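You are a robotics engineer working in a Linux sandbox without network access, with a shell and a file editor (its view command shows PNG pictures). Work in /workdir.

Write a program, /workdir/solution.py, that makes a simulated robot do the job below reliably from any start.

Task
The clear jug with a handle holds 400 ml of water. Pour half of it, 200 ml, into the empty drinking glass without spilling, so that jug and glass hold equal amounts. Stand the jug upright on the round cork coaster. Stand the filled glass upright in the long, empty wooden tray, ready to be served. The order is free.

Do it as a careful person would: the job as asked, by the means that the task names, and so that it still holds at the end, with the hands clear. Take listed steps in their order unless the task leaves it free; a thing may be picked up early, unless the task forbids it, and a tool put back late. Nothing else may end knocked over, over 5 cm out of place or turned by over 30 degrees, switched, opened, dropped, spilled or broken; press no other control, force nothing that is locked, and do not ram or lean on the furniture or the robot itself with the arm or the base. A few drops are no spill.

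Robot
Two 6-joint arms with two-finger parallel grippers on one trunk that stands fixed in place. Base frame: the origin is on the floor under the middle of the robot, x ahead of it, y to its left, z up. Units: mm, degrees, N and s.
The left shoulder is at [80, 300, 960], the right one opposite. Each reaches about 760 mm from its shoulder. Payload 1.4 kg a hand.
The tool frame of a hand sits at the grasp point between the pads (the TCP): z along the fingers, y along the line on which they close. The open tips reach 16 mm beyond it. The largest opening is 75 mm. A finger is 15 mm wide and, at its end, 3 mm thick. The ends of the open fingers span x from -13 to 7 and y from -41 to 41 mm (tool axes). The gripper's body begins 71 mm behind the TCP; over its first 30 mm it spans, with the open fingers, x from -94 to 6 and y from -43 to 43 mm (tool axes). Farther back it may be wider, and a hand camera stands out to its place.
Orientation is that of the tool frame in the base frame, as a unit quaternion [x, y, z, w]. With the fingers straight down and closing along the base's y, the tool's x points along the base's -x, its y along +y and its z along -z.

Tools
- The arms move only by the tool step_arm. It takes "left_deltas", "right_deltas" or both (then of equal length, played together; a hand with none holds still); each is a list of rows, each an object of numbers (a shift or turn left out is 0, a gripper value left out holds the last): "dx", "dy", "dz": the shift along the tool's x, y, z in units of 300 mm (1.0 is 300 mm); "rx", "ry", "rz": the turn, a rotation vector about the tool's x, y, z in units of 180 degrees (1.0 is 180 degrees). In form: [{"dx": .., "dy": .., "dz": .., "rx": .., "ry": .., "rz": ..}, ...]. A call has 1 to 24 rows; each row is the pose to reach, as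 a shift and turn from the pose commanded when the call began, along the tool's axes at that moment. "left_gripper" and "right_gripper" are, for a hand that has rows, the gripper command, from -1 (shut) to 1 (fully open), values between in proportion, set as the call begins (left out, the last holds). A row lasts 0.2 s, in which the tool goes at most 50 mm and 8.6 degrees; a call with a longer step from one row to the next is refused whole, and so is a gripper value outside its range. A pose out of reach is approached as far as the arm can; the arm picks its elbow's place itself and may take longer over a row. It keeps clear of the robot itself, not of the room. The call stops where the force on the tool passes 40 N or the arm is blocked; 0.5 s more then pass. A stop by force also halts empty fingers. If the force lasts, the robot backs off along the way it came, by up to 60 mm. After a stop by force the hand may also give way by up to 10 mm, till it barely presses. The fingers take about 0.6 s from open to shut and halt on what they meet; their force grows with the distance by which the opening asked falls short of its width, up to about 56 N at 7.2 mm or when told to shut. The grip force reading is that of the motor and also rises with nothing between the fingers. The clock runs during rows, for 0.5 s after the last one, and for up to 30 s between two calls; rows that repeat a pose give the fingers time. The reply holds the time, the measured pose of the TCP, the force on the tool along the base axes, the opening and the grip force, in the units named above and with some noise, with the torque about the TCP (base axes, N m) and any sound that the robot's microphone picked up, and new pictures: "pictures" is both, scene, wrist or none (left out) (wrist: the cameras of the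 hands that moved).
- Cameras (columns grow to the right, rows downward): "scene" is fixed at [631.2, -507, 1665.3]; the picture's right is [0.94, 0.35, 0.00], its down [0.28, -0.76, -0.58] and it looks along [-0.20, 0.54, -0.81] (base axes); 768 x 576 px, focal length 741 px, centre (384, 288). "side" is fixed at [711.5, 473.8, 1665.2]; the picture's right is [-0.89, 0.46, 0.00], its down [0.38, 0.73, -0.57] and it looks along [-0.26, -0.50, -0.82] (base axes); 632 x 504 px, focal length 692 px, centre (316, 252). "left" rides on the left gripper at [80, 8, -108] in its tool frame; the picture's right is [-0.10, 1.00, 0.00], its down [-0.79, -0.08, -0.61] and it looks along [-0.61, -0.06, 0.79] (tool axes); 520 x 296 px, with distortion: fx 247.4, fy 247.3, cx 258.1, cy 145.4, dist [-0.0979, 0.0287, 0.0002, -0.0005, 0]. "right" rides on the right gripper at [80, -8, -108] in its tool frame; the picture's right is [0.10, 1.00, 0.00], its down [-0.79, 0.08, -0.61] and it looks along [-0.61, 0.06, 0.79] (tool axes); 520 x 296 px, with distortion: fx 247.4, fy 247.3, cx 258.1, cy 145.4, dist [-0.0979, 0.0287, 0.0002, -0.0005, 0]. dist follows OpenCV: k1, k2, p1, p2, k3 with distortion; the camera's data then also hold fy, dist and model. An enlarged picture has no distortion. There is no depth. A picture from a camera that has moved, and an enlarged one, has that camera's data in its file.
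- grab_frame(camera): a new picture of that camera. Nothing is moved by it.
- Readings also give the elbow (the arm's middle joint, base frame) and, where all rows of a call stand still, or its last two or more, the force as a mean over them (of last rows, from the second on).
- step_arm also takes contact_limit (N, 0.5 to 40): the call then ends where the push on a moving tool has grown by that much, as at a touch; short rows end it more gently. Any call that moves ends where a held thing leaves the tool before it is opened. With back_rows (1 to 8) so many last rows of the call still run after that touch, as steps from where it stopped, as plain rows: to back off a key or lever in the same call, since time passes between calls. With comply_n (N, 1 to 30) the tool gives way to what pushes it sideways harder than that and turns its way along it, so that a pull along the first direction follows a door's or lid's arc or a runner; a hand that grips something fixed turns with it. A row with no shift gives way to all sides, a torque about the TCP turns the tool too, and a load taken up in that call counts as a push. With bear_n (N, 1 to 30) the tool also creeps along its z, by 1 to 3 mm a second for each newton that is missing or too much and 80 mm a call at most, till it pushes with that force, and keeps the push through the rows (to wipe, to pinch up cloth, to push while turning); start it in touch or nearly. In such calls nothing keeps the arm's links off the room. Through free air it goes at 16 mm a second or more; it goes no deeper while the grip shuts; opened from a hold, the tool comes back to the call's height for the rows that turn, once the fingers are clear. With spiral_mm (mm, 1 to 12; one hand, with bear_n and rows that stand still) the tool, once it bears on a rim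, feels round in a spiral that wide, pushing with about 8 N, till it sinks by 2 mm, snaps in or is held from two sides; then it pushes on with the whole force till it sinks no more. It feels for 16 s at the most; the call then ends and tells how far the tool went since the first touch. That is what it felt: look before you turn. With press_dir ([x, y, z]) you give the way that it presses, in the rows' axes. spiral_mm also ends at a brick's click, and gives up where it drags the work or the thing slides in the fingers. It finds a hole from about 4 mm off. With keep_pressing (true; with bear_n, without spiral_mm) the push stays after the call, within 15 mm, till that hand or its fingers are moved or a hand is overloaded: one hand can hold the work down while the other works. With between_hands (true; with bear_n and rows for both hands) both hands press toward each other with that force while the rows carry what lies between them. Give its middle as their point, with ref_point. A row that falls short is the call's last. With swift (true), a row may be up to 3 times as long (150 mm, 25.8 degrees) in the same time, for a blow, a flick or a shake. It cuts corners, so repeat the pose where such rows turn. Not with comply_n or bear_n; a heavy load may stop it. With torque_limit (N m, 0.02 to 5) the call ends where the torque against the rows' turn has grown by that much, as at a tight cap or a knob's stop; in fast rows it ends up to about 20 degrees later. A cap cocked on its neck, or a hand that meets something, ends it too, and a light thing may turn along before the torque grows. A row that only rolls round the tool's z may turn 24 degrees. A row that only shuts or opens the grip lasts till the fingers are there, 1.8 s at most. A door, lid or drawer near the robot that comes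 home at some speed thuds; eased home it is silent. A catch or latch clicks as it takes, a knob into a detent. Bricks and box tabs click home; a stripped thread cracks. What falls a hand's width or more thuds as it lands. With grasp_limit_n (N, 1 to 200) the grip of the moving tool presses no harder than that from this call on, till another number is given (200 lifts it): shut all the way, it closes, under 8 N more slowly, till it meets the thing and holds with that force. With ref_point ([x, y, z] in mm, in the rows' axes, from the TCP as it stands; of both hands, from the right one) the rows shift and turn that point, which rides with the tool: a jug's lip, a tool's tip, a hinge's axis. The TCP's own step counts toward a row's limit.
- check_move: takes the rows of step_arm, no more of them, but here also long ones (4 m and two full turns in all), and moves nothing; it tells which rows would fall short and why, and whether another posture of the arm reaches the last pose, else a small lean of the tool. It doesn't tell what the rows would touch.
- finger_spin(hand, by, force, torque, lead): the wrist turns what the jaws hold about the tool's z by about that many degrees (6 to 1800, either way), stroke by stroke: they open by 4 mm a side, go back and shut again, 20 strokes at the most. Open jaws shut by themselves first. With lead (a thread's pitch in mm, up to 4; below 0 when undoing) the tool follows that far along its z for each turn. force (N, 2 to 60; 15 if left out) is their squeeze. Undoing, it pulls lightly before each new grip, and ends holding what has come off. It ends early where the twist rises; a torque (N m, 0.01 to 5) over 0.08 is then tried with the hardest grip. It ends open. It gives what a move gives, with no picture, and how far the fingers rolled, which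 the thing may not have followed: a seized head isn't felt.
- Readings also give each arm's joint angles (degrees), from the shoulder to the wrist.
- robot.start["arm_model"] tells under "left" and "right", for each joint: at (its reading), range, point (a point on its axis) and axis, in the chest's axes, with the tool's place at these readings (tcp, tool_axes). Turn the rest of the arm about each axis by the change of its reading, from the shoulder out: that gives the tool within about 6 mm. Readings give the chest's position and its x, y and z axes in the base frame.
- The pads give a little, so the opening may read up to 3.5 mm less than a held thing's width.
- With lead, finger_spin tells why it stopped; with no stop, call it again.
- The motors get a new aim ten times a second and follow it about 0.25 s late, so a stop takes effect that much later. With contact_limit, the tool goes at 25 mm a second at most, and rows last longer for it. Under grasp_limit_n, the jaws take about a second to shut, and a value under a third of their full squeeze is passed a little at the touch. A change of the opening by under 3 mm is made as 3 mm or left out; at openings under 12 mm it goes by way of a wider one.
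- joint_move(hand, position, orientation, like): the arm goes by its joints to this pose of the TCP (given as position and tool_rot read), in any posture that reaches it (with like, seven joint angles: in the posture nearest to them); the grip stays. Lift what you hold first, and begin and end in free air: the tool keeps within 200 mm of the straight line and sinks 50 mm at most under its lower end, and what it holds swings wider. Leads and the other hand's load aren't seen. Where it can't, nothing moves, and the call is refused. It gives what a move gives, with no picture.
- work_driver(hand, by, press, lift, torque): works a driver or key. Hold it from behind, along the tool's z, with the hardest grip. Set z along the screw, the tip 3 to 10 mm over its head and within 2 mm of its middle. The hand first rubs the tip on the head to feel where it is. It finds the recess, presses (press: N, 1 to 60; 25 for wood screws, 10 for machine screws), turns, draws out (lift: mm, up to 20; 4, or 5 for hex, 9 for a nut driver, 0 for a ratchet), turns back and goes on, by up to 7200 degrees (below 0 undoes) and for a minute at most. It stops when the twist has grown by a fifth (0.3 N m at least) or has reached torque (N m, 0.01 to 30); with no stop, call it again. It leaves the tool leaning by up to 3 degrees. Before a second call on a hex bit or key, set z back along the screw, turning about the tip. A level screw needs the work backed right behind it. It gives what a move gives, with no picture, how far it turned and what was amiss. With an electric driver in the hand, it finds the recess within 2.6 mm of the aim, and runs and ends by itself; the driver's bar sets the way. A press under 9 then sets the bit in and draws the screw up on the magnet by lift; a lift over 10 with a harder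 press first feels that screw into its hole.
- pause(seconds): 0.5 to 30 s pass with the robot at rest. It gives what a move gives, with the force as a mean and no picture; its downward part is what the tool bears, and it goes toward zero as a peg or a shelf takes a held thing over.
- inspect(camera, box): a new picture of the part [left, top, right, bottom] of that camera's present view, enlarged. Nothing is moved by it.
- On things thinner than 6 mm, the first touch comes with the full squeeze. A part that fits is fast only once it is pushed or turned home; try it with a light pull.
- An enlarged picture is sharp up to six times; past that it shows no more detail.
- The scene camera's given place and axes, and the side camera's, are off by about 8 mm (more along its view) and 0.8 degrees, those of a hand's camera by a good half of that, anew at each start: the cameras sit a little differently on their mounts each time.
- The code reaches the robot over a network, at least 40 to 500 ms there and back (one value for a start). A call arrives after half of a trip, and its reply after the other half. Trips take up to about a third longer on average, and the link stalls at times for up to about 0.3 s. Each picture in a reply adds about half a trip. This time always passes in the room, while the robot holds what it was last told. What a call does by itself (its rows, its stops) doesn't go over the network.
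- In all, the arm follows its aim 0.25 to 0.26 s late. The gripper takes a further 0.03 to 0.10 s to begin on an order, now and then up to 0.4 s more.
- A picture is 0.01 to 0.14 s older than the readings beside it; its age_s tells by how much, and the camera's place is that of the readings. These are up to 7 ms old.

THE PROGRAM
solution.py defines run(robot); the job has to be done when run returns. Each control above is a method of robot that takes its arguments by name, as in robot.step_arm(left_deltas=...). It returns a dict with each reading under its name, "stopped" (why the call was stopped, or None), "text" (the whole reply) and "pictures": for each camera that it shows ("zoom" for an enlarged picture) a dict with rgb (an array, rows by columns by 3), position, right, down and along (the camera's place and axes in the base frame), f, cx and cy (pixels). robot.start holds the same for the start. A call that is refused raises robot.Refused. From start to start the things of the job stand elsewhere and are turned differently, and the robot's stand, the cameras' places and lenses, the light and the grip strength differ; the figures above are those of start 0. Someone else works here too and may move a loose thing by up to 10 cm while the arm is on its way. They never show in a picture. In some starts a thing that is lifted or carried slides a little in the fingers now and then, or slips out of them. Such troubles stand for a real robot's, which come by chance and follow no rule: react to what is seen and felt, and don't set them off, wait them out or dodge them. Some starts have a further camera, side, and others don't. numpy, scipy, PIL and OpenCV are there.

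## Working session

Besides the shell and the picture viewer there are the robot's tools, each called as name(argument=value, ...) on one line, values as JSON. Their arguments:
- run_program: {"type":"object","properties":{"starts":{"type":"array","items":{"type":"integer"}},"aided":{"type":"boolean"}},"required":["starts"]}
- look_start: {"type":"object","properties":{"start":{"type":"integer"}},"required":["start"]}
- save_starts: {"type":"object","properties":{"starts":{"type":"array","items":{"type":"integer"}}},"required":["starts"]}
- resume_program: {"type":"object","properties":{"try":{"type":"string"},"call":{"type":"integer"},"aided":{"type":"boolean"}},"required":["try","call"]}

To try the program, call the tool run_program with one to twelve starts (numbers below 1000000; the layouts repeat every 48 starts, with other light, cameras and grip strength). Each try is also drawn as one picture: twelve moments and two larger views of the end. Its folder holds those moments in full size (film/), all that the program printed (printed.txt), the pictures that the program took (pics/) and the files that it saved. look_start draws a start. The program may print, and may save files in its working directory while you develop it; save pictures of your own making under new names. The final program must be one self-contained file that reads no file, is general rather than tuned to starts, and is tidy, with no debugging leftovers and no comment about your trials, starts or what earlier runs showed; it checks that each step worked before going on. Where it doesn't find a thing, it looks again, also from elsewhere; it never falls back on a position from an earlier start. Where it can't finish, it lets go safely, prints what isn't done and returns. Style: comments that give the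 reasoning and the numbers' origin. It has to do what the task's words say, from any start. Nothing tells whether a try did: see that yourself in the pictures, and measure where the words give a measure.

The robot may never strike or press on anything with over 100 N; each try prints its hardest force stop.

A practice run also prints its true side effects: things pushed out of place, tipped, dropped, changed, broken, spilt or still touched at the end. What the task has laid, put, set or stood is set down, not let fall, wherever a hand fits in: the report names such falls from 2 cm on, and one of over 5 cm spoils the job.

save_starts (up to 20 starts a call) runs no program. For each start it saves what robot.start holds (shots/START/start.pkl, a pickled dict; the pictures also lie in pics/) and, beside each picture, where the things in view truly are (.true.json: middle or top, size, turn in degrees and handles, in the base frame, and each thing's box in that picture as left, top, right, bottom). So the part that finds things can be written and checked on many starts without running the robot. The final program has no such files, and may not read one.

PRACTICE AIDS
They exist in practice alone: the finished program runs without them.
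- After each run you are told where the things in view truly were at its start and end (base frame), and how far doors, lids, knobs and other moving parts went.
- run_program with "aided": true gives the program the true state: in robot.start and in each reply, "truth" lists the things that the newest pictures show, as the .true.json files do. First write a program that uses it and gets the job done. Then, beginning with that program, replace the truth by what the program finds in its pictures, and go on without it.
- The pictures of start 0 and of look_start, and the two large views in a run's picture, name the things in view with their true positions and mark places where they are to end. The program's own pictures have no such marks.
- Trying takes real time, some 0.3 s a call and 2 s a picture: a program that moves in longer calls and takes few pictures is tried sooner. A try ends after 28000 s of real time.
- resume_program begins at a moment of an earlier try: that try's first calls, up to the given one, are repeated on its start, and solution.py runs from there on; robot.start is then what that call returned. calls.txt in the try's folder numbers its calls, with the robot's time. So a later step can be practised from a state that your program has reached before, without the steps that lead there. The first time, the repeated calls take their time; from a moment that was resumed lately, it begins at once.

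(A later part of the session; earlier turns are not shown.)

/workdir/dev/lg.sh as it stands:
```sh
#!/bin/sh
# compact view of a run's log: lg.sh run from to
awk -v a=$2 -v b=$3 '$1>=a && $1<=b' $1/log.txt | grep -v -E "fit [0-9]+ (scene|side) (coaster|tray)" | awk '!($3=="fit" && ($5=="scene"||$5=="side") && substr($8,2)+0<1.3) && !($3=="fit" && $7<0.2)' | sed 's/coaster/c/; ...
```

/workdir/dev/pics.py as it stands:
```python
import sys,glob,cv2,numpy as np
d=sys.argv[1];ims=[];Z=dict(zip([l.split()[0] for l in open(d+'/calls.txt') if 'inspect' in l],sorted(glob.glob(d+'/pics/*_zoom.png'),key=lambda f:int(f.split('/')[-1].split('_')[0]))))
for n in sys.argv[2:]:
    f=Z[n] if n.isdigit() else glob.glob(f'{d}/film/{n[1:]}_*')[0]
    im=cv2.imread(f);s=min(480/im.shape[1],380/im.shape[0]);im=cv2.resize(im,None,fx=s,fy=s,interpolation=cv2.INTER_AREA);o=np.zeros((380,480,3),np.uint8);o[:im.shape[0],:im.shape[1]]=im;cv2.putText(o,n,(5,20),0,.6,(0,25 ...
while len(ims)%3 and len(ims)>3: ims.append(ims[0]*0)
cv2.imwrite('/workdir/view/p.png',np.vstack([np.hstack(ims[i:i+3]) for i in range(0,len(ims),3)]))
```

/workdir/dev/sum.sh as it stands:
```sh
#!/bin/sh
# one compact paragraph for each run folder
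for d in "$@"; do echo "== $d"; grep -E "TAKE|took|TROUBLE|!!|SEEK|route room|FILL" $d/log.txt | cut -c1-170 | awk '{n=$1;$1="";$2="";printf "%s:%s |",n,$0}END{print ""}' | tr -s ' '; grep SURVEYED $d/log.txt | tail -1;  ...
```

```bash
cd /workdir; dev/sum.sh runs/047_start{13,19,5,26}; dev/lg.sh runs/047_start19 205 250 | grep -v lag | cut -c1-150; n=$(grep -n "left the tool" runs/047_start13/log.txt | head -1 | cut -d: -f1); sed -n "$((n-8)),$((n+1))p" runs/047_start13/log.txt | grep -v "tray\|coaster 0" | cut -c1-150
```

```text
== runs/047_start13
20: TAKE jug right pitch 45 |33: took 7.0 |79: TAKE jug right handle |93: took 15.1 |110: FILL |230: TAKE glass left pitch 30 |241: !! STOP row 13 (left hand): the held thing left the tool |243: TROUBLE the left arm stopped: stopped in row 13 (left hand): the hel |258: TAKE glass left pitch 30 |270: took 8.2 |
313 435.3 SURVEYED off goal 6 0 fills [405. 398.] poured 206
== runs/047_start19
16: TAKE jug right handle |29: took 14.9 |51: FILL |162: TAKE glass left pitch 35 |175: took 6.7 |190: !! STOP row 6 (left hand): the held thing left the tool |192: TROUBLE the left arm stopped: stopped in row 6 (left hand): the held |209: TAKE glass left pitch 35 |213: TROUBLE the glass is not before the hand |228: TAKE glass left pitch 35 |232: TROUBLE the glass is not before the hand |246: TAKE glass left pitch 35 |250: TROUBLE the glass is not before the hand |264: TAKE glass left pitch 35 |268: TROUBLE the glass is not before the hand |
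259 344.9 SURVEYED off goal 11 130 fills [394.] poured 199
== runs/047_start5
18: TAKE jug right pitch 52 |31: took 6.0 |75: TAKE jug right pitch 45 |90: took 7.0 |125: TAKE jug right handle |140: took 14.0 |174: FILL |282: TROUBLE the right arm can't follow with its load |287: TROUBLE the right arm can't follow with its load |292: TROUBLE the right arm can't follow with its load |299: TROUBLE the right arm can't follow with its load |299: TROUBLE the right arm can't follow with its load |299: TROUBLE the right arm can't follow with its load |299: TROUBLE the right arm can't follow with its load |
120 180.1 SURVEYED off goal 11 160 fills [401. 410.] poured 0
== runs/047_start26
16: TAKE jug right pitch 70 |26: took 4.8 |69: TAKE jug right pitch 45 |83: took 8.2 |119: TAKE jug right handle |130: took 12.2 |175: FILL |327: TAKE glass right pitch 26 |342: took 7.5 |343: !! STOP row 3 (right hand): the arm was blocked |345: TROUBLE the right arm stopped: stopped in row 3 (right hand): the ar |
429 634.9 SURVEYED off goal 4 0 fills [388. 386. 404.] poured 202
205 266.4 mount left [-4.8 -0.1 8. ] 0.99
206 266.4 fit 206 left glass 0.35 s1.5 d [-7 -2 -2] err [-4 -3 -2] tilt 1/0
206 266.4 locate glass 0.35 [-9 1 -3] err [-5 0 -3] tilt 0/0
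209 266.4 fit 209 scene glass 0.39 s3.2 d [-2 -2 4] err [3 -6 6] tilt 1/0
209 266.4 track c s [355 -181] 2 t s [713 52] 2 jug s [360 -172] 2 glass s [496 52] 1 off [21 -19 15] [-2 8 -8]
209 266.4 TAKE glass left pitch 35
213 276.1 locate glass 0.17 [2 -2 1] err [-1 -3 0] tilt 0/0
213 276.1 TROUBLE the glass is not before the hand
213 276.1 CLEAR
213 276.1 WITHDRAW above aim -2 [487. 52. 794.]
219 283.9 fit 219 scene glass 0.39 s3.2 d [-1 -2 3] err [-1 -6 7] tilt 1/0
223 283.9 track c s [350 -180] 2 t s [708 53] 2 jug s [356 -171] 2 glass s [491 52] 1 off [17 -18 14] [-7 9 -8]
223 283.9 SURVEYED off goal 11 130 fills [394.] poured 199
224 296.8 mount left [-4.8 -0.1 8. ] 0.99
225 296.8 fit 225 left glass 0.37 s1.5 d [-4 -2 -1] err [-4 -2 -1] tilt 1/0
225 296.8 locate glass 0.37 [-3 0 -1] err [-4 -1 -1] tilt 0/0
228 296.8 fit 228 scene glass 0.39 s3.2 d [-1 -2 3] err [-1 -5 6] tilt 1/0
228 296.8 track c None [350 -180] 2 t s [708 53] 2 jug s [356 -171] 2 glass s [491 52] 1 off [17 -18 14] [-7 9 -8]
228 296.8 TAKE glass left pitch 35
232 306.7 locate glass 0.15 [5 0 -1] err [2 -1 -1] tilt 0/0
232 306.7 TROUBLE the glass is not before the hand
232 306.7 CLEAR
232 306.7 WITHDRAW above aim -0 [490. 52. 797.]
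238 314.3 fit 238 scene glass 0.39 s3.2 d [-1 -2 3] err [-3 -5 6] tilt 1/0
241 314.3 track c s [349 -180] 2 t s [707 53] 2 jug s [354 -171] 2 glass s [490 52] 1 off [16 -18 14] [-8 9 -8]
241 314.3 SURVEYED off goal 11 130 fills [394.] poured 199
242 327.2 mount left [-4.8 -0.1 8. ] 0.99
243 327.2 fit 243 left glass 0.36 s1.5 d [-2 -3 -1] err [-4 -2 -1] tilt 1/0
243 327.2 locate glass 0.36 [-3 1 -3] err [-5 0 -3] tilt 0/0
246 327.2 fit 246 scene glass 0.39 s3.2 d [-1 -1 3] err [-3 -5 6] tilt 1/0
246 327.2 track c None [349 -180] 2 t s [707 53] 2 jug s [354 -171] 2 glass s [490 52] 1 off [16 -18 14] [-8 9 -8]
246 327.2 TAKE glass left pitch 35
250 337.1 locate glass 0.16 [5 1 1] err [1 0 0] tilt 0/0
250 337.1 TROUBLE the glass is not before the hand
250 337.1 CLEAR
250 337.1 WITHDRAW above aim -1 [488. 53. 795.]
236 321.4     fit 235 scene jug 0.51 s0.7 from guess [-1  1 -1] err [-1  2 -1] tilt 1/0 yaw -1
236 321.4     fit 235 scene glass 0.56 s0.7 from guess [ 1 -2  2] err [-2 -1  2] tilt 1/0
238 328.3   closing at [ 0.  0. -1.]
240 330.9   relaxed [ 0. -0.  0.]
241 334.1 !! STOP  row 13 (left hand): the held thing left the tool
243 336.5     swing 0
```

```bash
cd /workdir; dev/lg.sh runs/047_start19 172 204 | cut -c1-150; sed -n '186,192p' runs/047_start19/calls.txt | cut -c1-200; for d in runs/0[34]*; do [ -f $d/log.txt ] && grep -H "left the tool" $d/log.txt | grep STOP | cut -c1-100; done; python dev/pics.py runs/047_start19 206 213 232 >/dev/null
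```

```text
172 215.8 closing at [-1. 1. -1.]
174 218.5 relaxed [-0. -0. 0.]
175 222.0 took 6.7
175 222.0 DELIVER
178 223.4 fit 177 scene glass 0.28 s2.7 d [3 -8 6] err [3 -4 8] tilt 2/2
178 223.4 fit 178 side glass 0.55 s2.3 d [0 -1 -6] err [-1 3 -4] tilt 3/2
181 223.4 fit 181 scene jug 0.47 s1.9 d [-1 -1 1] err [3 -5 0] tilt 2/0 yaw -0
181 223.4 track c s [355 -181] 2 t s [713 52] 2 jug s [360 -172] 2 off [21 -19 15] [-2 9 -8]
181 223.4 review True foot [358. 139. 808.] tilt 3 slid [3. 0. 0.]
181 223.4 landing room 21 [689. 53. 754.] lift 62 lean 0
185 231.7 fit 184 scene glass 0.31 s2.7 d [1 -5 5] err [5 -1 3] tilt 3/1
185 231.7 fit 185 side glass 0.46 s2.3 d [-8 -2 5] err [-2 4 3] tilt 7/1
188 231.7 fit 188 scene jug 0.46 s1.9 d [-1 -3 5] err [3 -4 -1] tilt 2/0 yaw -0
189 231.7 fit 189 scene jug 0.23 s2.2 d [1 -2 2] err [-21 -46 -6] tilt 1/0 yaw 88
189 231.7 track c s [355 -181] 2 t s [713 52] 2 jug s [360 -172] 2 off [21 -19 15] [-2 8 -8]
189 231.7 review True foot [447. 109. 814.] tilt 7 slid [6. -3. -0.]
190 239.4 !! STOP row 6 (left hand): the held thing left the tool
192 241.6 swing 0
192 241.6 TROUBLE the left arm stopped: stopped in row 6 (left hand): the held
192 241.6 CLEAR
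192 241.6 WITHDRAW above aim 0 [519. 94. 844.]
193 243.0 relaxed [0. 0. -0.]
201 253.4 fit 201 scene glass 0.38 s3.2 d [-1 -2 4] err [3 -7 7] tilt 1/0
204 253.4 track c s [355 -181] 2 t s [713 52] 2 jug s [360 -172] 2 glass moved [496 52] 1 off [21 -19 15] [-2 8 -8]
204 253.4 SURVEYED off goal 11 131 fills [394.] poured 199
186 233.2 s inspect
187 234.3 s inspect
188 236.0 s inspect
189 236.7 s inspect
190 239.4 s step_arm
191 240.6 s pause
192 241.6 s joint_move
runs/031_start0/log.txt: 29  43.3 !! STOP stopped in row 12 (right hand): the held thing left the to
runs/031_start0/log.txt: 57  84.0 !! STOP stopped in row 11 (right hand): the held thing left the to
runs/036_start12/log.txt: 43  49.1 !! STOP  row 8 (right hand): the held thing left the tool
runs/045_start0/log.txt: 35  52.8 !! STOP  row 11 (right hand): the held thing left the tool
runs/047_start13/log.txt:241 334.1 !! STOP  row 13 (left hand): the held thing left the tool
runs/047_start19/log.txt:190 239.4 !! STOP  row 6 (left hand): the held thing left the tool
```

View /workdir/view/p.png

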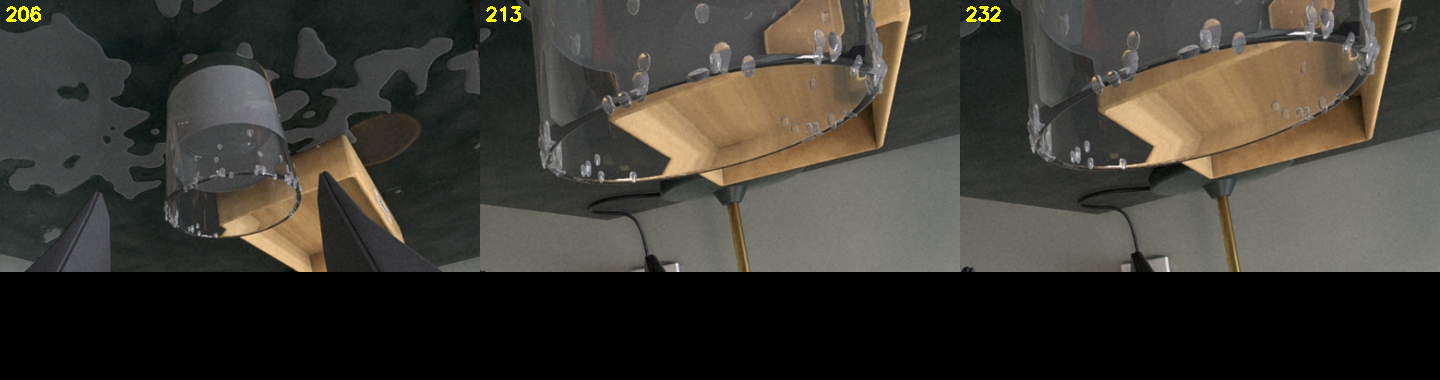

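```bash
cd /workdir; dev/lg.sh runs/047_start5 140 300 | grep -v -E "water|tip |fit [0-9]+ left|track" | awk '!/mouth/ || NR%6==0' | cut -c1-150; dev/lg.sh runs/047_start26 338 352 | cut -c1-150;  for n in glass jug; do grep -h "locate $n" runs/04[1-9]*/log.txt | awk '{print $5}' | sort -n | head -30 | tr '\n' ' '; echo; done
```

```text
140 218.2 took 14.0
143 219.5 fit 142 scene jug 0.27 s1.7 d [-15 -15 -19] err [-10 6 -19] tilt 8/9 yaw -1
143 219.5 fit 143 side jug 0.59 s1.6 d [-4 -28 -1] err [-1 -5 0] tilt 9/9 yaw -1
146 219.5 fit 146 scene glass 0.48 s3.1 d [-12 14 -21] err [-14 7 -29] tilt 1/0
146 219.5 review True foot [305. -175. 779.] tilt 9 slid [9. 1. -10.]
150 227.4 fit 149 scene jug 0.26 s1.7 d [-15 11 -24] err [-12 6 -24] tilt 8/9 yaw -1
150 227.4 fit 150 side jug 0.59 s1.6 d [1 1 0] err [3 -3 0] tilt 9/9 yaw -2
153 227.4 fit 153 scene glass 0.49 s3.1 d [-11 14 -21] err [-14 7 -30] tilt 1/0
153 227.4 review True foot [395. -116. 801.] tilt 9 slid [9. 1. -11.]
157 235.7 fit 157 side jug 0.57 s1.6 d [0 1 3] err [5 0 3] tilt 19/19 yaw -1
161 235.7 fit 161 side glass 0.42 s2.8 d [-5 -5 -8] err [2 -5 -3] tilt 0/0
161 235.7 review False foot [535. -13. 807.] tilt 19 slid [10. 1. -12.]
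162 241.3 swing 53
163 242.5 swing 57
164 243.4 swing 56
166 243.4 fit 165 scene jug 0.20 s1.7 d [-16 3 -27] err [-12 1 -25] tilt 24/25 yaw -4
166 243.4 fit 166 side jug 0.61 s1.6 d [1 1 -2] err [5 1 0] tilt 25/25 yaw 0
168 243.4 review True foot [610. 62. 808.] tilt 25 slid [10. 1. -13.]
170 249.8 mount left [-5. -2.7 7. ] 1.16
171 249.8 locate glass 0.54 [-3 8 -5] err [2 8 -5] tilt 0/0
174 249.8 fit 174 side glass 0.33 s2.8 d [-1 -2 -3] err [7 1 2] tilt 1/0
174 249.8 FILL
178 249.8 WIDE left
178 249.8 WIDE scene
178 249.8 fit 177 side jug 0.61 s1.6 d [6 -1 5] err [5 2 1] tilt 25/25 yaw 0
178 249.8 fit 177 side jug 0.57 s1.6 d [6 -3 1] err [5 2 1] tilt 25/25 yaw 0
178 249.8 fit 177 side jug 0.28 s1.7 d [-2 -1 1] err [12 -32 18] tilt 69/25 yaw 54
178 249.8 fit 177 side jug 0.54 s1.6 d [-3 1 -3] err [5 2 1] tilt 25/25 yaw 0
178 249.8 WIDE side
178 249.8 fit 178 right jug 0.28 s1.6 d [-5 -1 2] err [2 4 1] tilt 18/25 yaw -1
178 249.8 fit 178 right jug 0.20 s2.3 d [3 2 2] err [7 1 -6] tilt 44/25 yaw -31
178 249.8 fit 178 right jug 0.24 s1.3 d [9 -6 -6] err [-2 17 -1] tilt 19/25 yaw 2
178 249.8 WIDE right
178 249.8 fit 177 side jug 0.62 s1.6 d [0 2 1] err [5 2 1] tilt 25/25 yaw 0
178 249.8 fit 178 right jug 0.28 s1.6 d [-12 5 0] err [2 4 2] tilt 19/25 yaw -1
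178 249.8 fit 176 scene jug 0.20 s1.7 d [-15 0 -22] err [-11 1 -24] tilt 24/25 yaw -3
178 249.8 fit 177 side jug 0.62 s1.6 d [3 -2 4] err [5 2 1] tilt 25/25 yaw 0
178 249.8 fit 178 right jug 0.28 s1.6 d [-10 1 3] err [2 4 2] tilt 19/25 yaw -1
178 249.8 fit 176 scene jug 0.20 s1.8 d [0 -1 1] err [8 -29 6] tilt 20/25 yaw 6
178 249.8 fit 177 side jug 0.57 s1.6 d [5 47 -3] err [5 2 1] tilt 25/25 yaw 0
178 249.8 fit 178 right jug 0.21 s1.6 d [-8 50 -4] err [2 4 1] tilt 18/25 yaw -1
178 249.8 fit 177 side jug 0.62 s1.6 d [0 0 0] err [5 2 1] tilt 25/25 yaw 0
178 249.8 fit 178 right jug 0.28 s1.6 d [-12 3 -1] err [2 4 2] tilt 19/25 yaw -1
178 249.8 fit 177 side jug 0.61 s1.6 d [13 -4 1] err [5 2 1] tilt 25/25 yaw 0
178 249.8 fit 178 right jug 0.29 s1.6 d [0 0 0] err [2 4 2] tilt 18/25 yaw -1
180 263.0 swing 82
181 264.1 swing 83
182 265.1 swing 85
186 265.1 WIDE left
186 265.1 fit 184 scene jug 0.21 s1.8 d [-4 -6 4] err [-6 -26 -9] tilt 46/37 yaw -17
186 265.1 fit 184 scene jug 0.20 s1.8 d [4 16 -4] err [1 -13 -5] tilt 23/37 yaw 15
186 265.1 WIDE scene
186 265.1 fit 185 side jug 0.56 s1.7 d [4 8 4] err [5 2 1] tilt 37/37 yaw -2
186 265.1 fit 185 side jug 0.34 s1.7 d [-16 19 8] err [-15 -8 31] tilt 37/37 yaw 23
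186 265.1 fit 185 side jug 0.30 s1.7 d [1 2 -1] err [-8 1 28] tilt 18/37 yaw 2
186 265.1 fit 185 side jug 0.38 s1.7 d [-9 -3 4] err [1 -1 4] tilt 43/37 yaw -2
186 265.1 WIDE side
186 265.1 fit 186 right jug 0.22 s1.5 d [-1 -4 -3] err [-7 10 5] tilt 32/37 yaw -1
186 265.1 fit 186 right jug 0.21 s1.5 d [-8 2 -2] err [-6 8 4] tilt 31/37 yaw -7
186 265.1 fit 186 right jug 0.20 s1.9 d [6 -2 0] err [3 11 -8] tilt 47/37 yaw -32
186 265.1 WIDE right
186 265.1 fit 185 side jug 0.58 s1.7 d [1 -1 4] err [5 2 1] tilt 37/37 yaw -1
186 265.1 fit 186 right jug 0.24 s1.5 d [-13 2 -2] err [1 4 -1] tilt 30/37 yaw -1
186 265.1 fit 185 side jug 0.57 s1.7 d [2 0 6] err [5 2 1] tilt 37/37 yaw -1
186 265.1 fit 186 right jug 0.24 s1.5 d [-13 3 -1] err [1 4 -1] tilt 30/37 yaw -1
186 265.1 fit 184 scene jug 0.22 s1.8 d [1 -2 3] err [-5 -29 -6] tilt 46/37 yaw -17
186 265.1 fit 185 side jug 0.44 s1.7 d [10 66 1] err [5 2 1] tilt 37/37 yaw -2
186 265.1 fit 185 side jug 0.58 s1.7 d [1 1 1] err [6 2 1] tilt 37/37 yaw -1
186 265.1 fit 186 right jug 0.24 s1.5 d [-15 3 -6] err [1 4 -1] tilt 30/37 yaw -1
186 265.1 fit 185 side jug 0.57 s1.7 d [20 -8 -1] err [5 2 1] tilt 37/37 yaw -1
186 265.1 fit 186 right jug 0.22 s1.5 d [0 0 0] err [-7 11 5] tilt 32/37 yaw -1
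186 265.1 mouth lip [28. 2. 160.] miss 8 tilt 36.2/38.0 lean -0 slid [9. -1. -9.]
190 265.1 WIDE left
190 265.1 fit 188 scene jug 0.20 s1.9 d [7 -13 4] err [4 -44 17] tilt 37/37 yaw 8
190 265.1 WIDE scene
190 265.1 fit 189 side jug 0.57 s1.7 d [5 0 7] err [4 2 1] tilt 37/37 yaw -1
190 265.1 fit 189 side jug 0.38 s1.7 d [-8 -2 -3] err [1 2 7] tilt 44/37 yaw 1
190 265.1 fit 189 side jug 0.29 s1.6 d [1 3 -1] err [-8 2 28] tilt 18/37 yaw 2
190 265.1 fit 189 side jug 0.31 s1.7 d [-10 12 5] err [-9 -16 28] tilt 37/37 yaw 24
190 265.1 WIDE side
190 265.1 fit 190 right jug 0.21 s1.5 d [-1 -3 -3] err [-7 11 4] tilt 32/37 yaw -1
190 265.1 fit 190 right jug 0.21 s1.5 d [1 4 -4] err [-8 6 4] tilt 32/37 yaw -15
190 265.1 fit 190 right jug 0.20 s1.9 d [-5 2 0] err [1 11 -8] tilt 47/37 yaw -35
190 265.1 WIDE right
190 265.1 fit 189 side jug 0.58 s1.7 d [3 -1 6] err [4 2 1] tilt 37/37 yaw -1
190 265.1 fit 190 right jug 0.24 s1.5 d [-12 2 0] err [0 5 -1] tilt 30/37 yaw -0
190 265.1 fit 189 side jug 0.58 s1.7 d [-11 6 2] err [5 2 1] tilt 37/37 yaw -1
190 265.1 fit 190 right jug 0.24 s1.5 d [-26 9 -4] err [0 5 -1] tilt 30/37 yaw 0
190 265.1 fit 188 scene jug 0.22 s1.9 d [8 -10 5] err [5 -45 14] tilt 46/37 yaw 2
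190 265.1 fit 189 side jug 0.58 s1.7 d [0 0 0] err [5 2 1] tilt 37/37 yaw -1
190 265.1 fit 190 right jug 0.24 s1.5 d [-14 3 -5] err [0 5 -1] tilt 30/37 yaw -1
190 265.1 fit 189 side jug 0.53 s1.7 d [19 -9 -1] err [4 2 1] tilt 37/37 yaw -2
190 265.1 fit 190 right jug 0.22 s1.5 d [0 0 0] err [-8 6 4] tilt 32/37 yaw -15
192 281.9 swing 85
193 282.9 swing 85
194 283.9 swing 85
198 283.9 WIDE left
198 283.9 fit 196 scene jug 0.27 s1.8 d [-3 -3 -2] err [-4 -20 -3] tilt 38/49 yaw 10
198 283.9 fit 196 scene jug 0.25 s1.8 d [0 0 1] err [-7 -23 6] tilt 53/49 yaw -2
198 283.9 fit 196 scene jug 0.21 s1.8 d [-4 4 -4] err [-5 -6 7] tilt 50/49 yaw -26
198 283.9 fit 196 scene jug 0.24 s1.8 d [8 -5 -6] err [-1 -27 7] tilt 37/49 yaw 11
198 283.9 WIDE scene
198 283.9 fit 197 side jug 0.60 s1.7 d [-1 2 1] err [5 2 1] tilt 46/49 yaw -3
198 283.9 fit 197 side jug 0.48 s1.7 d [-3 -6 -4] err [5 -3 0] tilt 46/49 yaw -15
198 283.9 fit 197 side jug 0.55 s1.7 d [-10 -12 -4] err [5 2 1] tilt 46/49 yaw -3
198 283.9 fit 197 side jug 0.56 s1.7 d [16 18 12] err [5 2 1] tilt 46/49 yaw -3
198 283.9 WIDE side
198 283.9 fit 198 right jug 0.23 s1.5 d [0 3 2] err [-8 8 2] tilt 43/49 yaw -7
198 283.9 fit 198 right jug 0.20 s1.7 d [-3 9 -3] err [5 3 -3] tilt 48/49 yaw -9
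198 283.9 WIDE right
198 283.9 fit 196 scene jug 0.25 s1.7 d [-21 -12 -8] err [-5 -16 -8] tilt 41/49 yaw 4
198 283.9 fit 197 side jug 0.61 s1.7 d [-1 -4 5] err [6 3 1] tilt 46/49 yaw -3
198 283.9 fit 198 right jug 0.26 s1.5 d [-11 1 -2] err [1 5 -3] tilt 42/49 yaw -1
198 283.9 fit 196 scene jug 0.24 s1.7 d [-27 -18 -13] err [-7 -16 -10] tilt 38/49 yaw 6
198 283.9 fit 197 side jug 0.61 s1.7 d [-3 -3 4] err [6 3 1] tilt 46/49 yaw -3
198 283.9 fit 198 right jug 0.26 s1.5 d [-13 2 -3] err [1 5 -3] tilt 42/49 yaw -1
198 283.9 fit 196 scene jug 0.28 s1.7 d [-3 3 -8] err [-7 -16 -10] tilt 37/49 yaw 7
198 283.9 fit 197 side jug 0.57 s1.7 d [21 17 9] err [5 2 1] tilt 46/49 yaw -3
198 283.9 fit 198 right jug 0.24 s1.5 d [11 22 3] err [2 5 -3] tilt 41/49 yaw -1
198 283.9 fit 196 scene jug 0.24 s1.7 d [-24 -14 -17] err [-7 -16 -10] tilt 38/49 yaw 6
198 283.9 fit 197 side jug 0.61 s1.7 d [0 0 0] err [5 3 1] tilt 46/49 yaw -3
198 283.9 fit 198 right jug 0.26 s1.5 d [-10 6 -7] err [1 5 -3] tilt 42/49 yaw -1
198 283.9 fit 196 scene jug 0.25 s1.7 d [-2 -19 -11] err [-5 -17 -7] tilt 41/49 yaw 4
198 283.9 fit 197 side jug 0.60 s1.7 d [17 -11 1] err [5 2 1] tilt 46/49 yaw -3
198 283.9 fit 198 right jug 0.24 s1.5 d [0 0 0] err [-8 8 3] tilt 43/49 yaw -6
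198 283.9 mouth lip [15. -5. 151.] miss 6 tilt 47.4/48.0 lean -0 slid [9. -2. -13.]
202 283.9 WIDE left
202 283.9 fit 200 scene jug 0.27 s1.7 d [-5 -1 -6] err [-6 -19 -7] tilt 38/49 yaw 6
202 283.9 fit 200 scene jug 0.25 s1.8 d [1 -4 6] err [-6 -25 10] tilt 54/49 yaw -5
202 283.9 fit 200 scene jug 0.24 s1.8 d [7 -3 -6] err [-1 -29 6] tilt 37/49 yaw 9
202 283.9 fit 200 scene jug 0.21 s1.8 d [-4 4 -4] err [-6 -7 8] tilt 50/49 yaw -26
202 283.9 WIDE scene
202 283.9 fit 201 side jug 0.61 s1.7 d [-1 -1 -3] err [5 1 1] tilt 46/49 yaw -4
202 283.9 fit 201 side jug 0.50 s1.7 d [-4 -5 -3] err [5 -3 1] tilt 46/49 yaw -14
202 283.9 fit 201 side jug 0.55 s1.7 d [-11 -11 -4] err [5 2 1] tilt 46/49 yaw -3
202 283.9 fit 201 side jug 0.60 s1.7 d [1 5 4] err [5 2 1] tilt 45/49 yaw -3
202 283.9 WIDE side
202 283.9 fit 202 right jug 0.23 s1.5 d [0 4 0] err [-7 8 1] tilt 42/49 yaw -6
202 283.9 fit 202 right jug 0.20 s1.7 d [3 7 3] err [4 2 -3] tilt 48/49 yaw -9
202 283.9 fit 202 right jug 0.22 s1.5 d [-14 30 -5] err [1 4 -3] tilt 41/49 yaw -1
202 283.9 WIDE right
202 283.9 fit 200 scene jug 0.24 s1.7 d [-28 -16 -14] err [-8 -16 -11] tilt 38/49 yaw 7
202 283.9 fit 201 side jug 0.62 s1.7 d [-4 -3 4] err [5 2 2] tilt 46/49 yaw -4
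202 283.9 fit 202 right jug 0.26 s1.5 d [-14 2 -3] err [1 4 -3] tilt 42/49 yaw -1
202 283.9 fit 200 scene jug 0.24 s1.7 d [-27 -17 -15] err [-8 -16 -11] tilt 38/49 yaw 7
202 283.9 fit 201 side jug 0.62 s1.7 d [-3 -4 4] err [5 2 1] tilt 46/49 yaw -4
202 283.9 fit 202 right jug 0.26 s1.5 d [-13 1 -4] err [1 4 -3] tilt 42/49 yaw -1
202 283.9 fit 200 scene jug 0.28 s1.7 d [-2 2 -5] err [-8 -16 -11] tilt 38/49 yaw 7
202 283.9 fit 201 side jug 0.58 s1.7 d [22 15 14] err [5 1 1] tilt 46/49 yaw -4
202 283.9 fit 202 right jug 0.24 s1.5 d [12 20 6] err [1 4 -3] tilt 41/49 yaw -1
202 283.9 fit 200 scene jug 0.24 s1.7 d [-24 -14 -18] err [-8 -17 -10] tilt 38/49 yaw 7
202 283.9 fit 201 side jug 0.62 s1.7 d [0 0 0] err [5 2 1] tilt 46/49 yaw -4
202 283.9 fit 202 right jug 0.26 s1.5 d [-10 5 -7] err [1 4 -3] tilt 42/49 yaw -1
202 283.9 fit 200 scene jug 0.25 s1.7 d [-2 -19 -8] err [-5 -18 -7] tilt 42/49 yaw 4
202 283.9 fit 201 side jug 0.61 s1.7 d [16 -12 3] err [5 1 1] tilt 46/49 yaw -4
202 283.9 fit 202 right jug 0.26 s1.5 d [7 -7 -4] err [1 4 -3] tilt 41/49 yaw -1
204 301.9 swing 89
205 302.9 swing 89
206 303.8 swing 91
210 303.8 WIDE left
210 303.8 fit 208 scene jug 0.25 s1.8 d [-3 1 -1] err [-1 -19 7] tilt 61/58 yaw -5
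210 303.8 fit 208 scene jug 0.23 s1.8 d [-12 10 -1] err [-13 -14 6] tilt 44/58 yaw 5
210 303.8 fit 208 scene jug 0.24 s1.8 d [4 -9 -2] err [-18 -3 4] tilt 55/58 yaw 9
210 303.8 fit 208 scene jug 0.24 s1.8 d [-4 6 -6] err [-2 -14 4] tilt 60/58 yaw 2
210 303.8 WIDE scene
210 303.8 fit 209 side jug 0.61 s1.7 d [12 12 10] err [5 1 0] tilt 57/58 yaw -1
210 303.8 fit 209 side jug 0.60 s1.7 d [2 2 -2] err [4 1 -1] tilt 57/58 yaw -2
210 303.8 fit 209 side jug 0.60 s1.7 d [14 7 7] err [4 1 0] tilt 57/58 yaw -2
210 303.8 fit 209 side jug 0.51 s1.7 d [-2 -3 -2] err [4 -5 -2] tilt 58/58 yaw -11
210 303.8 WIDE side
210 303.8 fit 210 right jug 0.22 s1.5 d [3 0 2] err [-5 6 0] tilt 52/58 yaw -4
210 303.8 fit 210 right jug 0.22 s1.3 d [12 -3 -5] err [5 17 -10] tilt 49/58 yaw 5
210 303.8 WIDE right
210 303.8 fit 208 scene jug 0.25 s1.8 d [-11 -19 -1] err [-4 -10 -7] tilt 58/58 yaw -7
210 303.8 fit 209 side jug 0.63 s1.7 d [-2 -1 5] err [5 1 0] tilt 57/58 yaw -1
210 303.8 fit 210 right jug 0.24 s1.5 d [-11 3 -6] err [3 4 -4] tilt 50/58 yaw -1
210 303.8 fit 208 scene jug 0.26 s1.8 d [-7 -20 -1] err [-4 -10 -6] tilt 58/58 yaw -7
210 303.8 fit 209 side jug 0.63 s1.7 d [1 -2 5] err [5 1 0] tilt 57/58 yaw -1
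210 303.8 fit 210 right jug 0.24 s1.5 d [-8 2 -6] err [3 5 -4] tilt 50/58 yaw -0
210 303.8 fit 208 scene jug 0.26 s1.8 d [-3 5 -7] err [-3 -15 0] tilt 60/58 yaw -3
210 303.8 fit 209 side jug 0.60 s1.7 d [1 23 -11] err [4 1 0] tilt 57/58 yaw -1
210 303.8 fit 208 scene jug 0.26 s1.8 d [-8 -18 -5] err [-4 -10 -6] tilt 58/58 yaw -6
210 303.8 fit 209 side jug 0.63 s1.7 d [0 0 0] err [5 1 0] tilt 57/58 yaw -1
210 303.8 fit 210 right jug 0.24 s1.5 d [-9 4 -10] err [3 5 -4] tilt 50/58 yaw -1
210 303.8 fit 208 scene jug 0.26 s1.8 d [6 -25 -1] err [-4 -10 -6] tilt 58/58 yaw -7
210 303.8 fit 209 side jug 0.62 s1.7 d [14 -7 5] err [4 1 0] tilt 57/58 yaw -1
210 303.8 fit 210 right jug 0.24 s1.5 d [5 -3 -6] err [3 4 -4] tilt 50/58 yaw -1
214 314.8 swing 96
215 315.7 swing 89
217 315.7 mouth lip [11. -4. 124.] miss 4 tilt 57.9/58.0 lean -2 slid [8. -0. -13.]
218 317.5 swing 89
221 319.2 swing 89
224 321.0 swing 91
226 321.0 mouth lip [12. -4. 113.] miss 4 tilt 60.7/62.2 lean -2 slid [8. -1. -13.]
227 322.7 swing 92
230 324.4 swing 90
233 326.1 swing 90
235 326.1 mouth lip [9. 3. 115.] miss 4 tilt 64.9/65.5 lean -2 slid [9. -1. -11.]
236 327.9 swing 90
239 329.6 swing 91
242 331.3 swing 87
244 331.3 mouth lip [11. -3. 114.] miss 4 tilt 69.0/68.8 lean -2 slid [8. 0. -13.]
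245 333.0 swing 86
248 334.8 swing 83
251 336.5 swing 81
253 336.5 mouth lip [15. -2. 116.] miss 7 tilt 71.8/72.1 lean -2 slid [8. -0. -12.]
254 338.4 swing 78
257 340.1 swing 78
260 341.8 swing 76
262 341.8 mouth lip [13. -3. 115.] miss 4 tilt 74.3/74.5 lean -2 slid [8. -1. -13.]
263 343.6 swing 75
266 345.3 swing 72
271 348.6 swing 55
272 349.6 swing 56
277 360.3 DELIVER
280 361.7 fit 280 side jug 0.53 s1.6 d [1 0 3] err [5 2 1] tilt 26/26 yaw -2
282 361.7 review True foot [605. 51. 814.] tilt 26 slid [10. 0. -12.]
282 361.7 landing room 13 [304. -155. 758.] lift 70 lean 3
282 361.7 TROUBLE the right arm can't follow with its load
282 361.7 CLEAR
282 361.7 DELIVER
285 366.1 fit 285 side jug 0.55 s1.6 d [4 3 5] err [6 2 1] tilt 26/26 yaw -2
287 366.1 review True foot [607. 52. 814.] tilt 26 slid [10. 1. -12.]
287 366.1 landing room 12 [304. -155. 758.] lift 70 lean 3
287 366.1 TROUBLE the right arm can't follow with its load
287 366.1 CLEAR
287 366.1 DELIVER
290 370.5 fit 290 side jug 0.54 s1.6 d [3 3 3] err [5 3 2] tilt 25/26 yaw -3
292 370.5 review True foot [604. 50. 808.] tilt 25 slid [11. 1. -12.]
292 370.5 landing room 12 [304. -155. 758.] lift 70 lean 3
292 370.5 TROUBLE the right arm can't follow with its load
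292 370.5 CLEAR
292 370.5 DELIVER
295 374.8 fit 295 side jug 0.54 s1.6 d [3 3 4] err [6 3 2] tilt 25/25 yaw -3
298 374.8 fit 298 side glass 0.33 s2.8 d [1 -1 0] err [9 4 4] tilt 1/0
299 374.8 fit 299 side glass 0.26 s2.8 d [-18 -13 8] err [11 6 7] tilt 1/0
299 374.8 review True foot [604. 51. 809.] tilt 25 slid [11. 1. -12.]
299 374.8 landing room 11 [304. -155. 758.] lift 70 lean 3
299 374.8 TROUBLE the right arm can't follow with its load
299 374.8 LOWER
299 374.8 TROUBLE the right arm can't follow with its load
299 374.8 LOWER
299 374.8 TROUBLE the right arm can't follow with its load
299 374.8 LOWER
299 374.8 TROUBLE the right arm can't follow with its load
339 520.3 closing at [-0. 1. -1.]
341 523.2 relaxed [1. -1. 1.]
342 527.8 took 7.5
342 527.8 DELIVER
343 529.8 !! STOP row 3 (right hand): the arm was blocked
345 532.4 swing 38
345 532.4 TROUBLE the right arm stopped: stopped in row 3 (right hand): the ar
345 532.4 CLEAR
345 532.4 DELIVER
348 534.1 fit 347 scene glass 0.52 s2.7 d [-5 6 -10] err [-6 13 -8] tilt 7/6
348 534.1 fit 348 side glass 0.52 s2.4 d [-2 20 -12] err [-4 26 -9] tilt 6/6
351 534.1 fit 351 scene jug 0.50 s2.0 d [-3 1 0] err [0 19 1] tilt 1/0 yaw -0
351 534.1 track c None [377 -210] 2 t s [734 -94] 2 jug s [381 -209] 2 off [8 6 -3] [-2 35 -16]
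351 534.1 review True foot [401. 70. 782.] tilt 6 slid [-4. -1. -0.]
351 534.1 landing room 17 [734. -94. 754.] lift 62 lean 0
0.15 0.16 0.16 0.17 0.19 0.21 0.21 0.22 0.23 0.23 0.24 0.24 0.24 0.25 0.25 0.26 0.27 0.27 0.27 0.28 0.28 0.28 0.28 0.29 0.29 0.29 0.29 0.29 0.29 0.29 
0.23 0.25 0.26 0.26 0.27 0.29 0.30 0.30 0.30 0.31 0.31 0.31 0.31 0.32 0.32 0.32 0.32 0.32 0.33 0.33 0.33 0.33 0.33 0.33 0.33 0.33 0.34 0.34 0.34 0.34 
```

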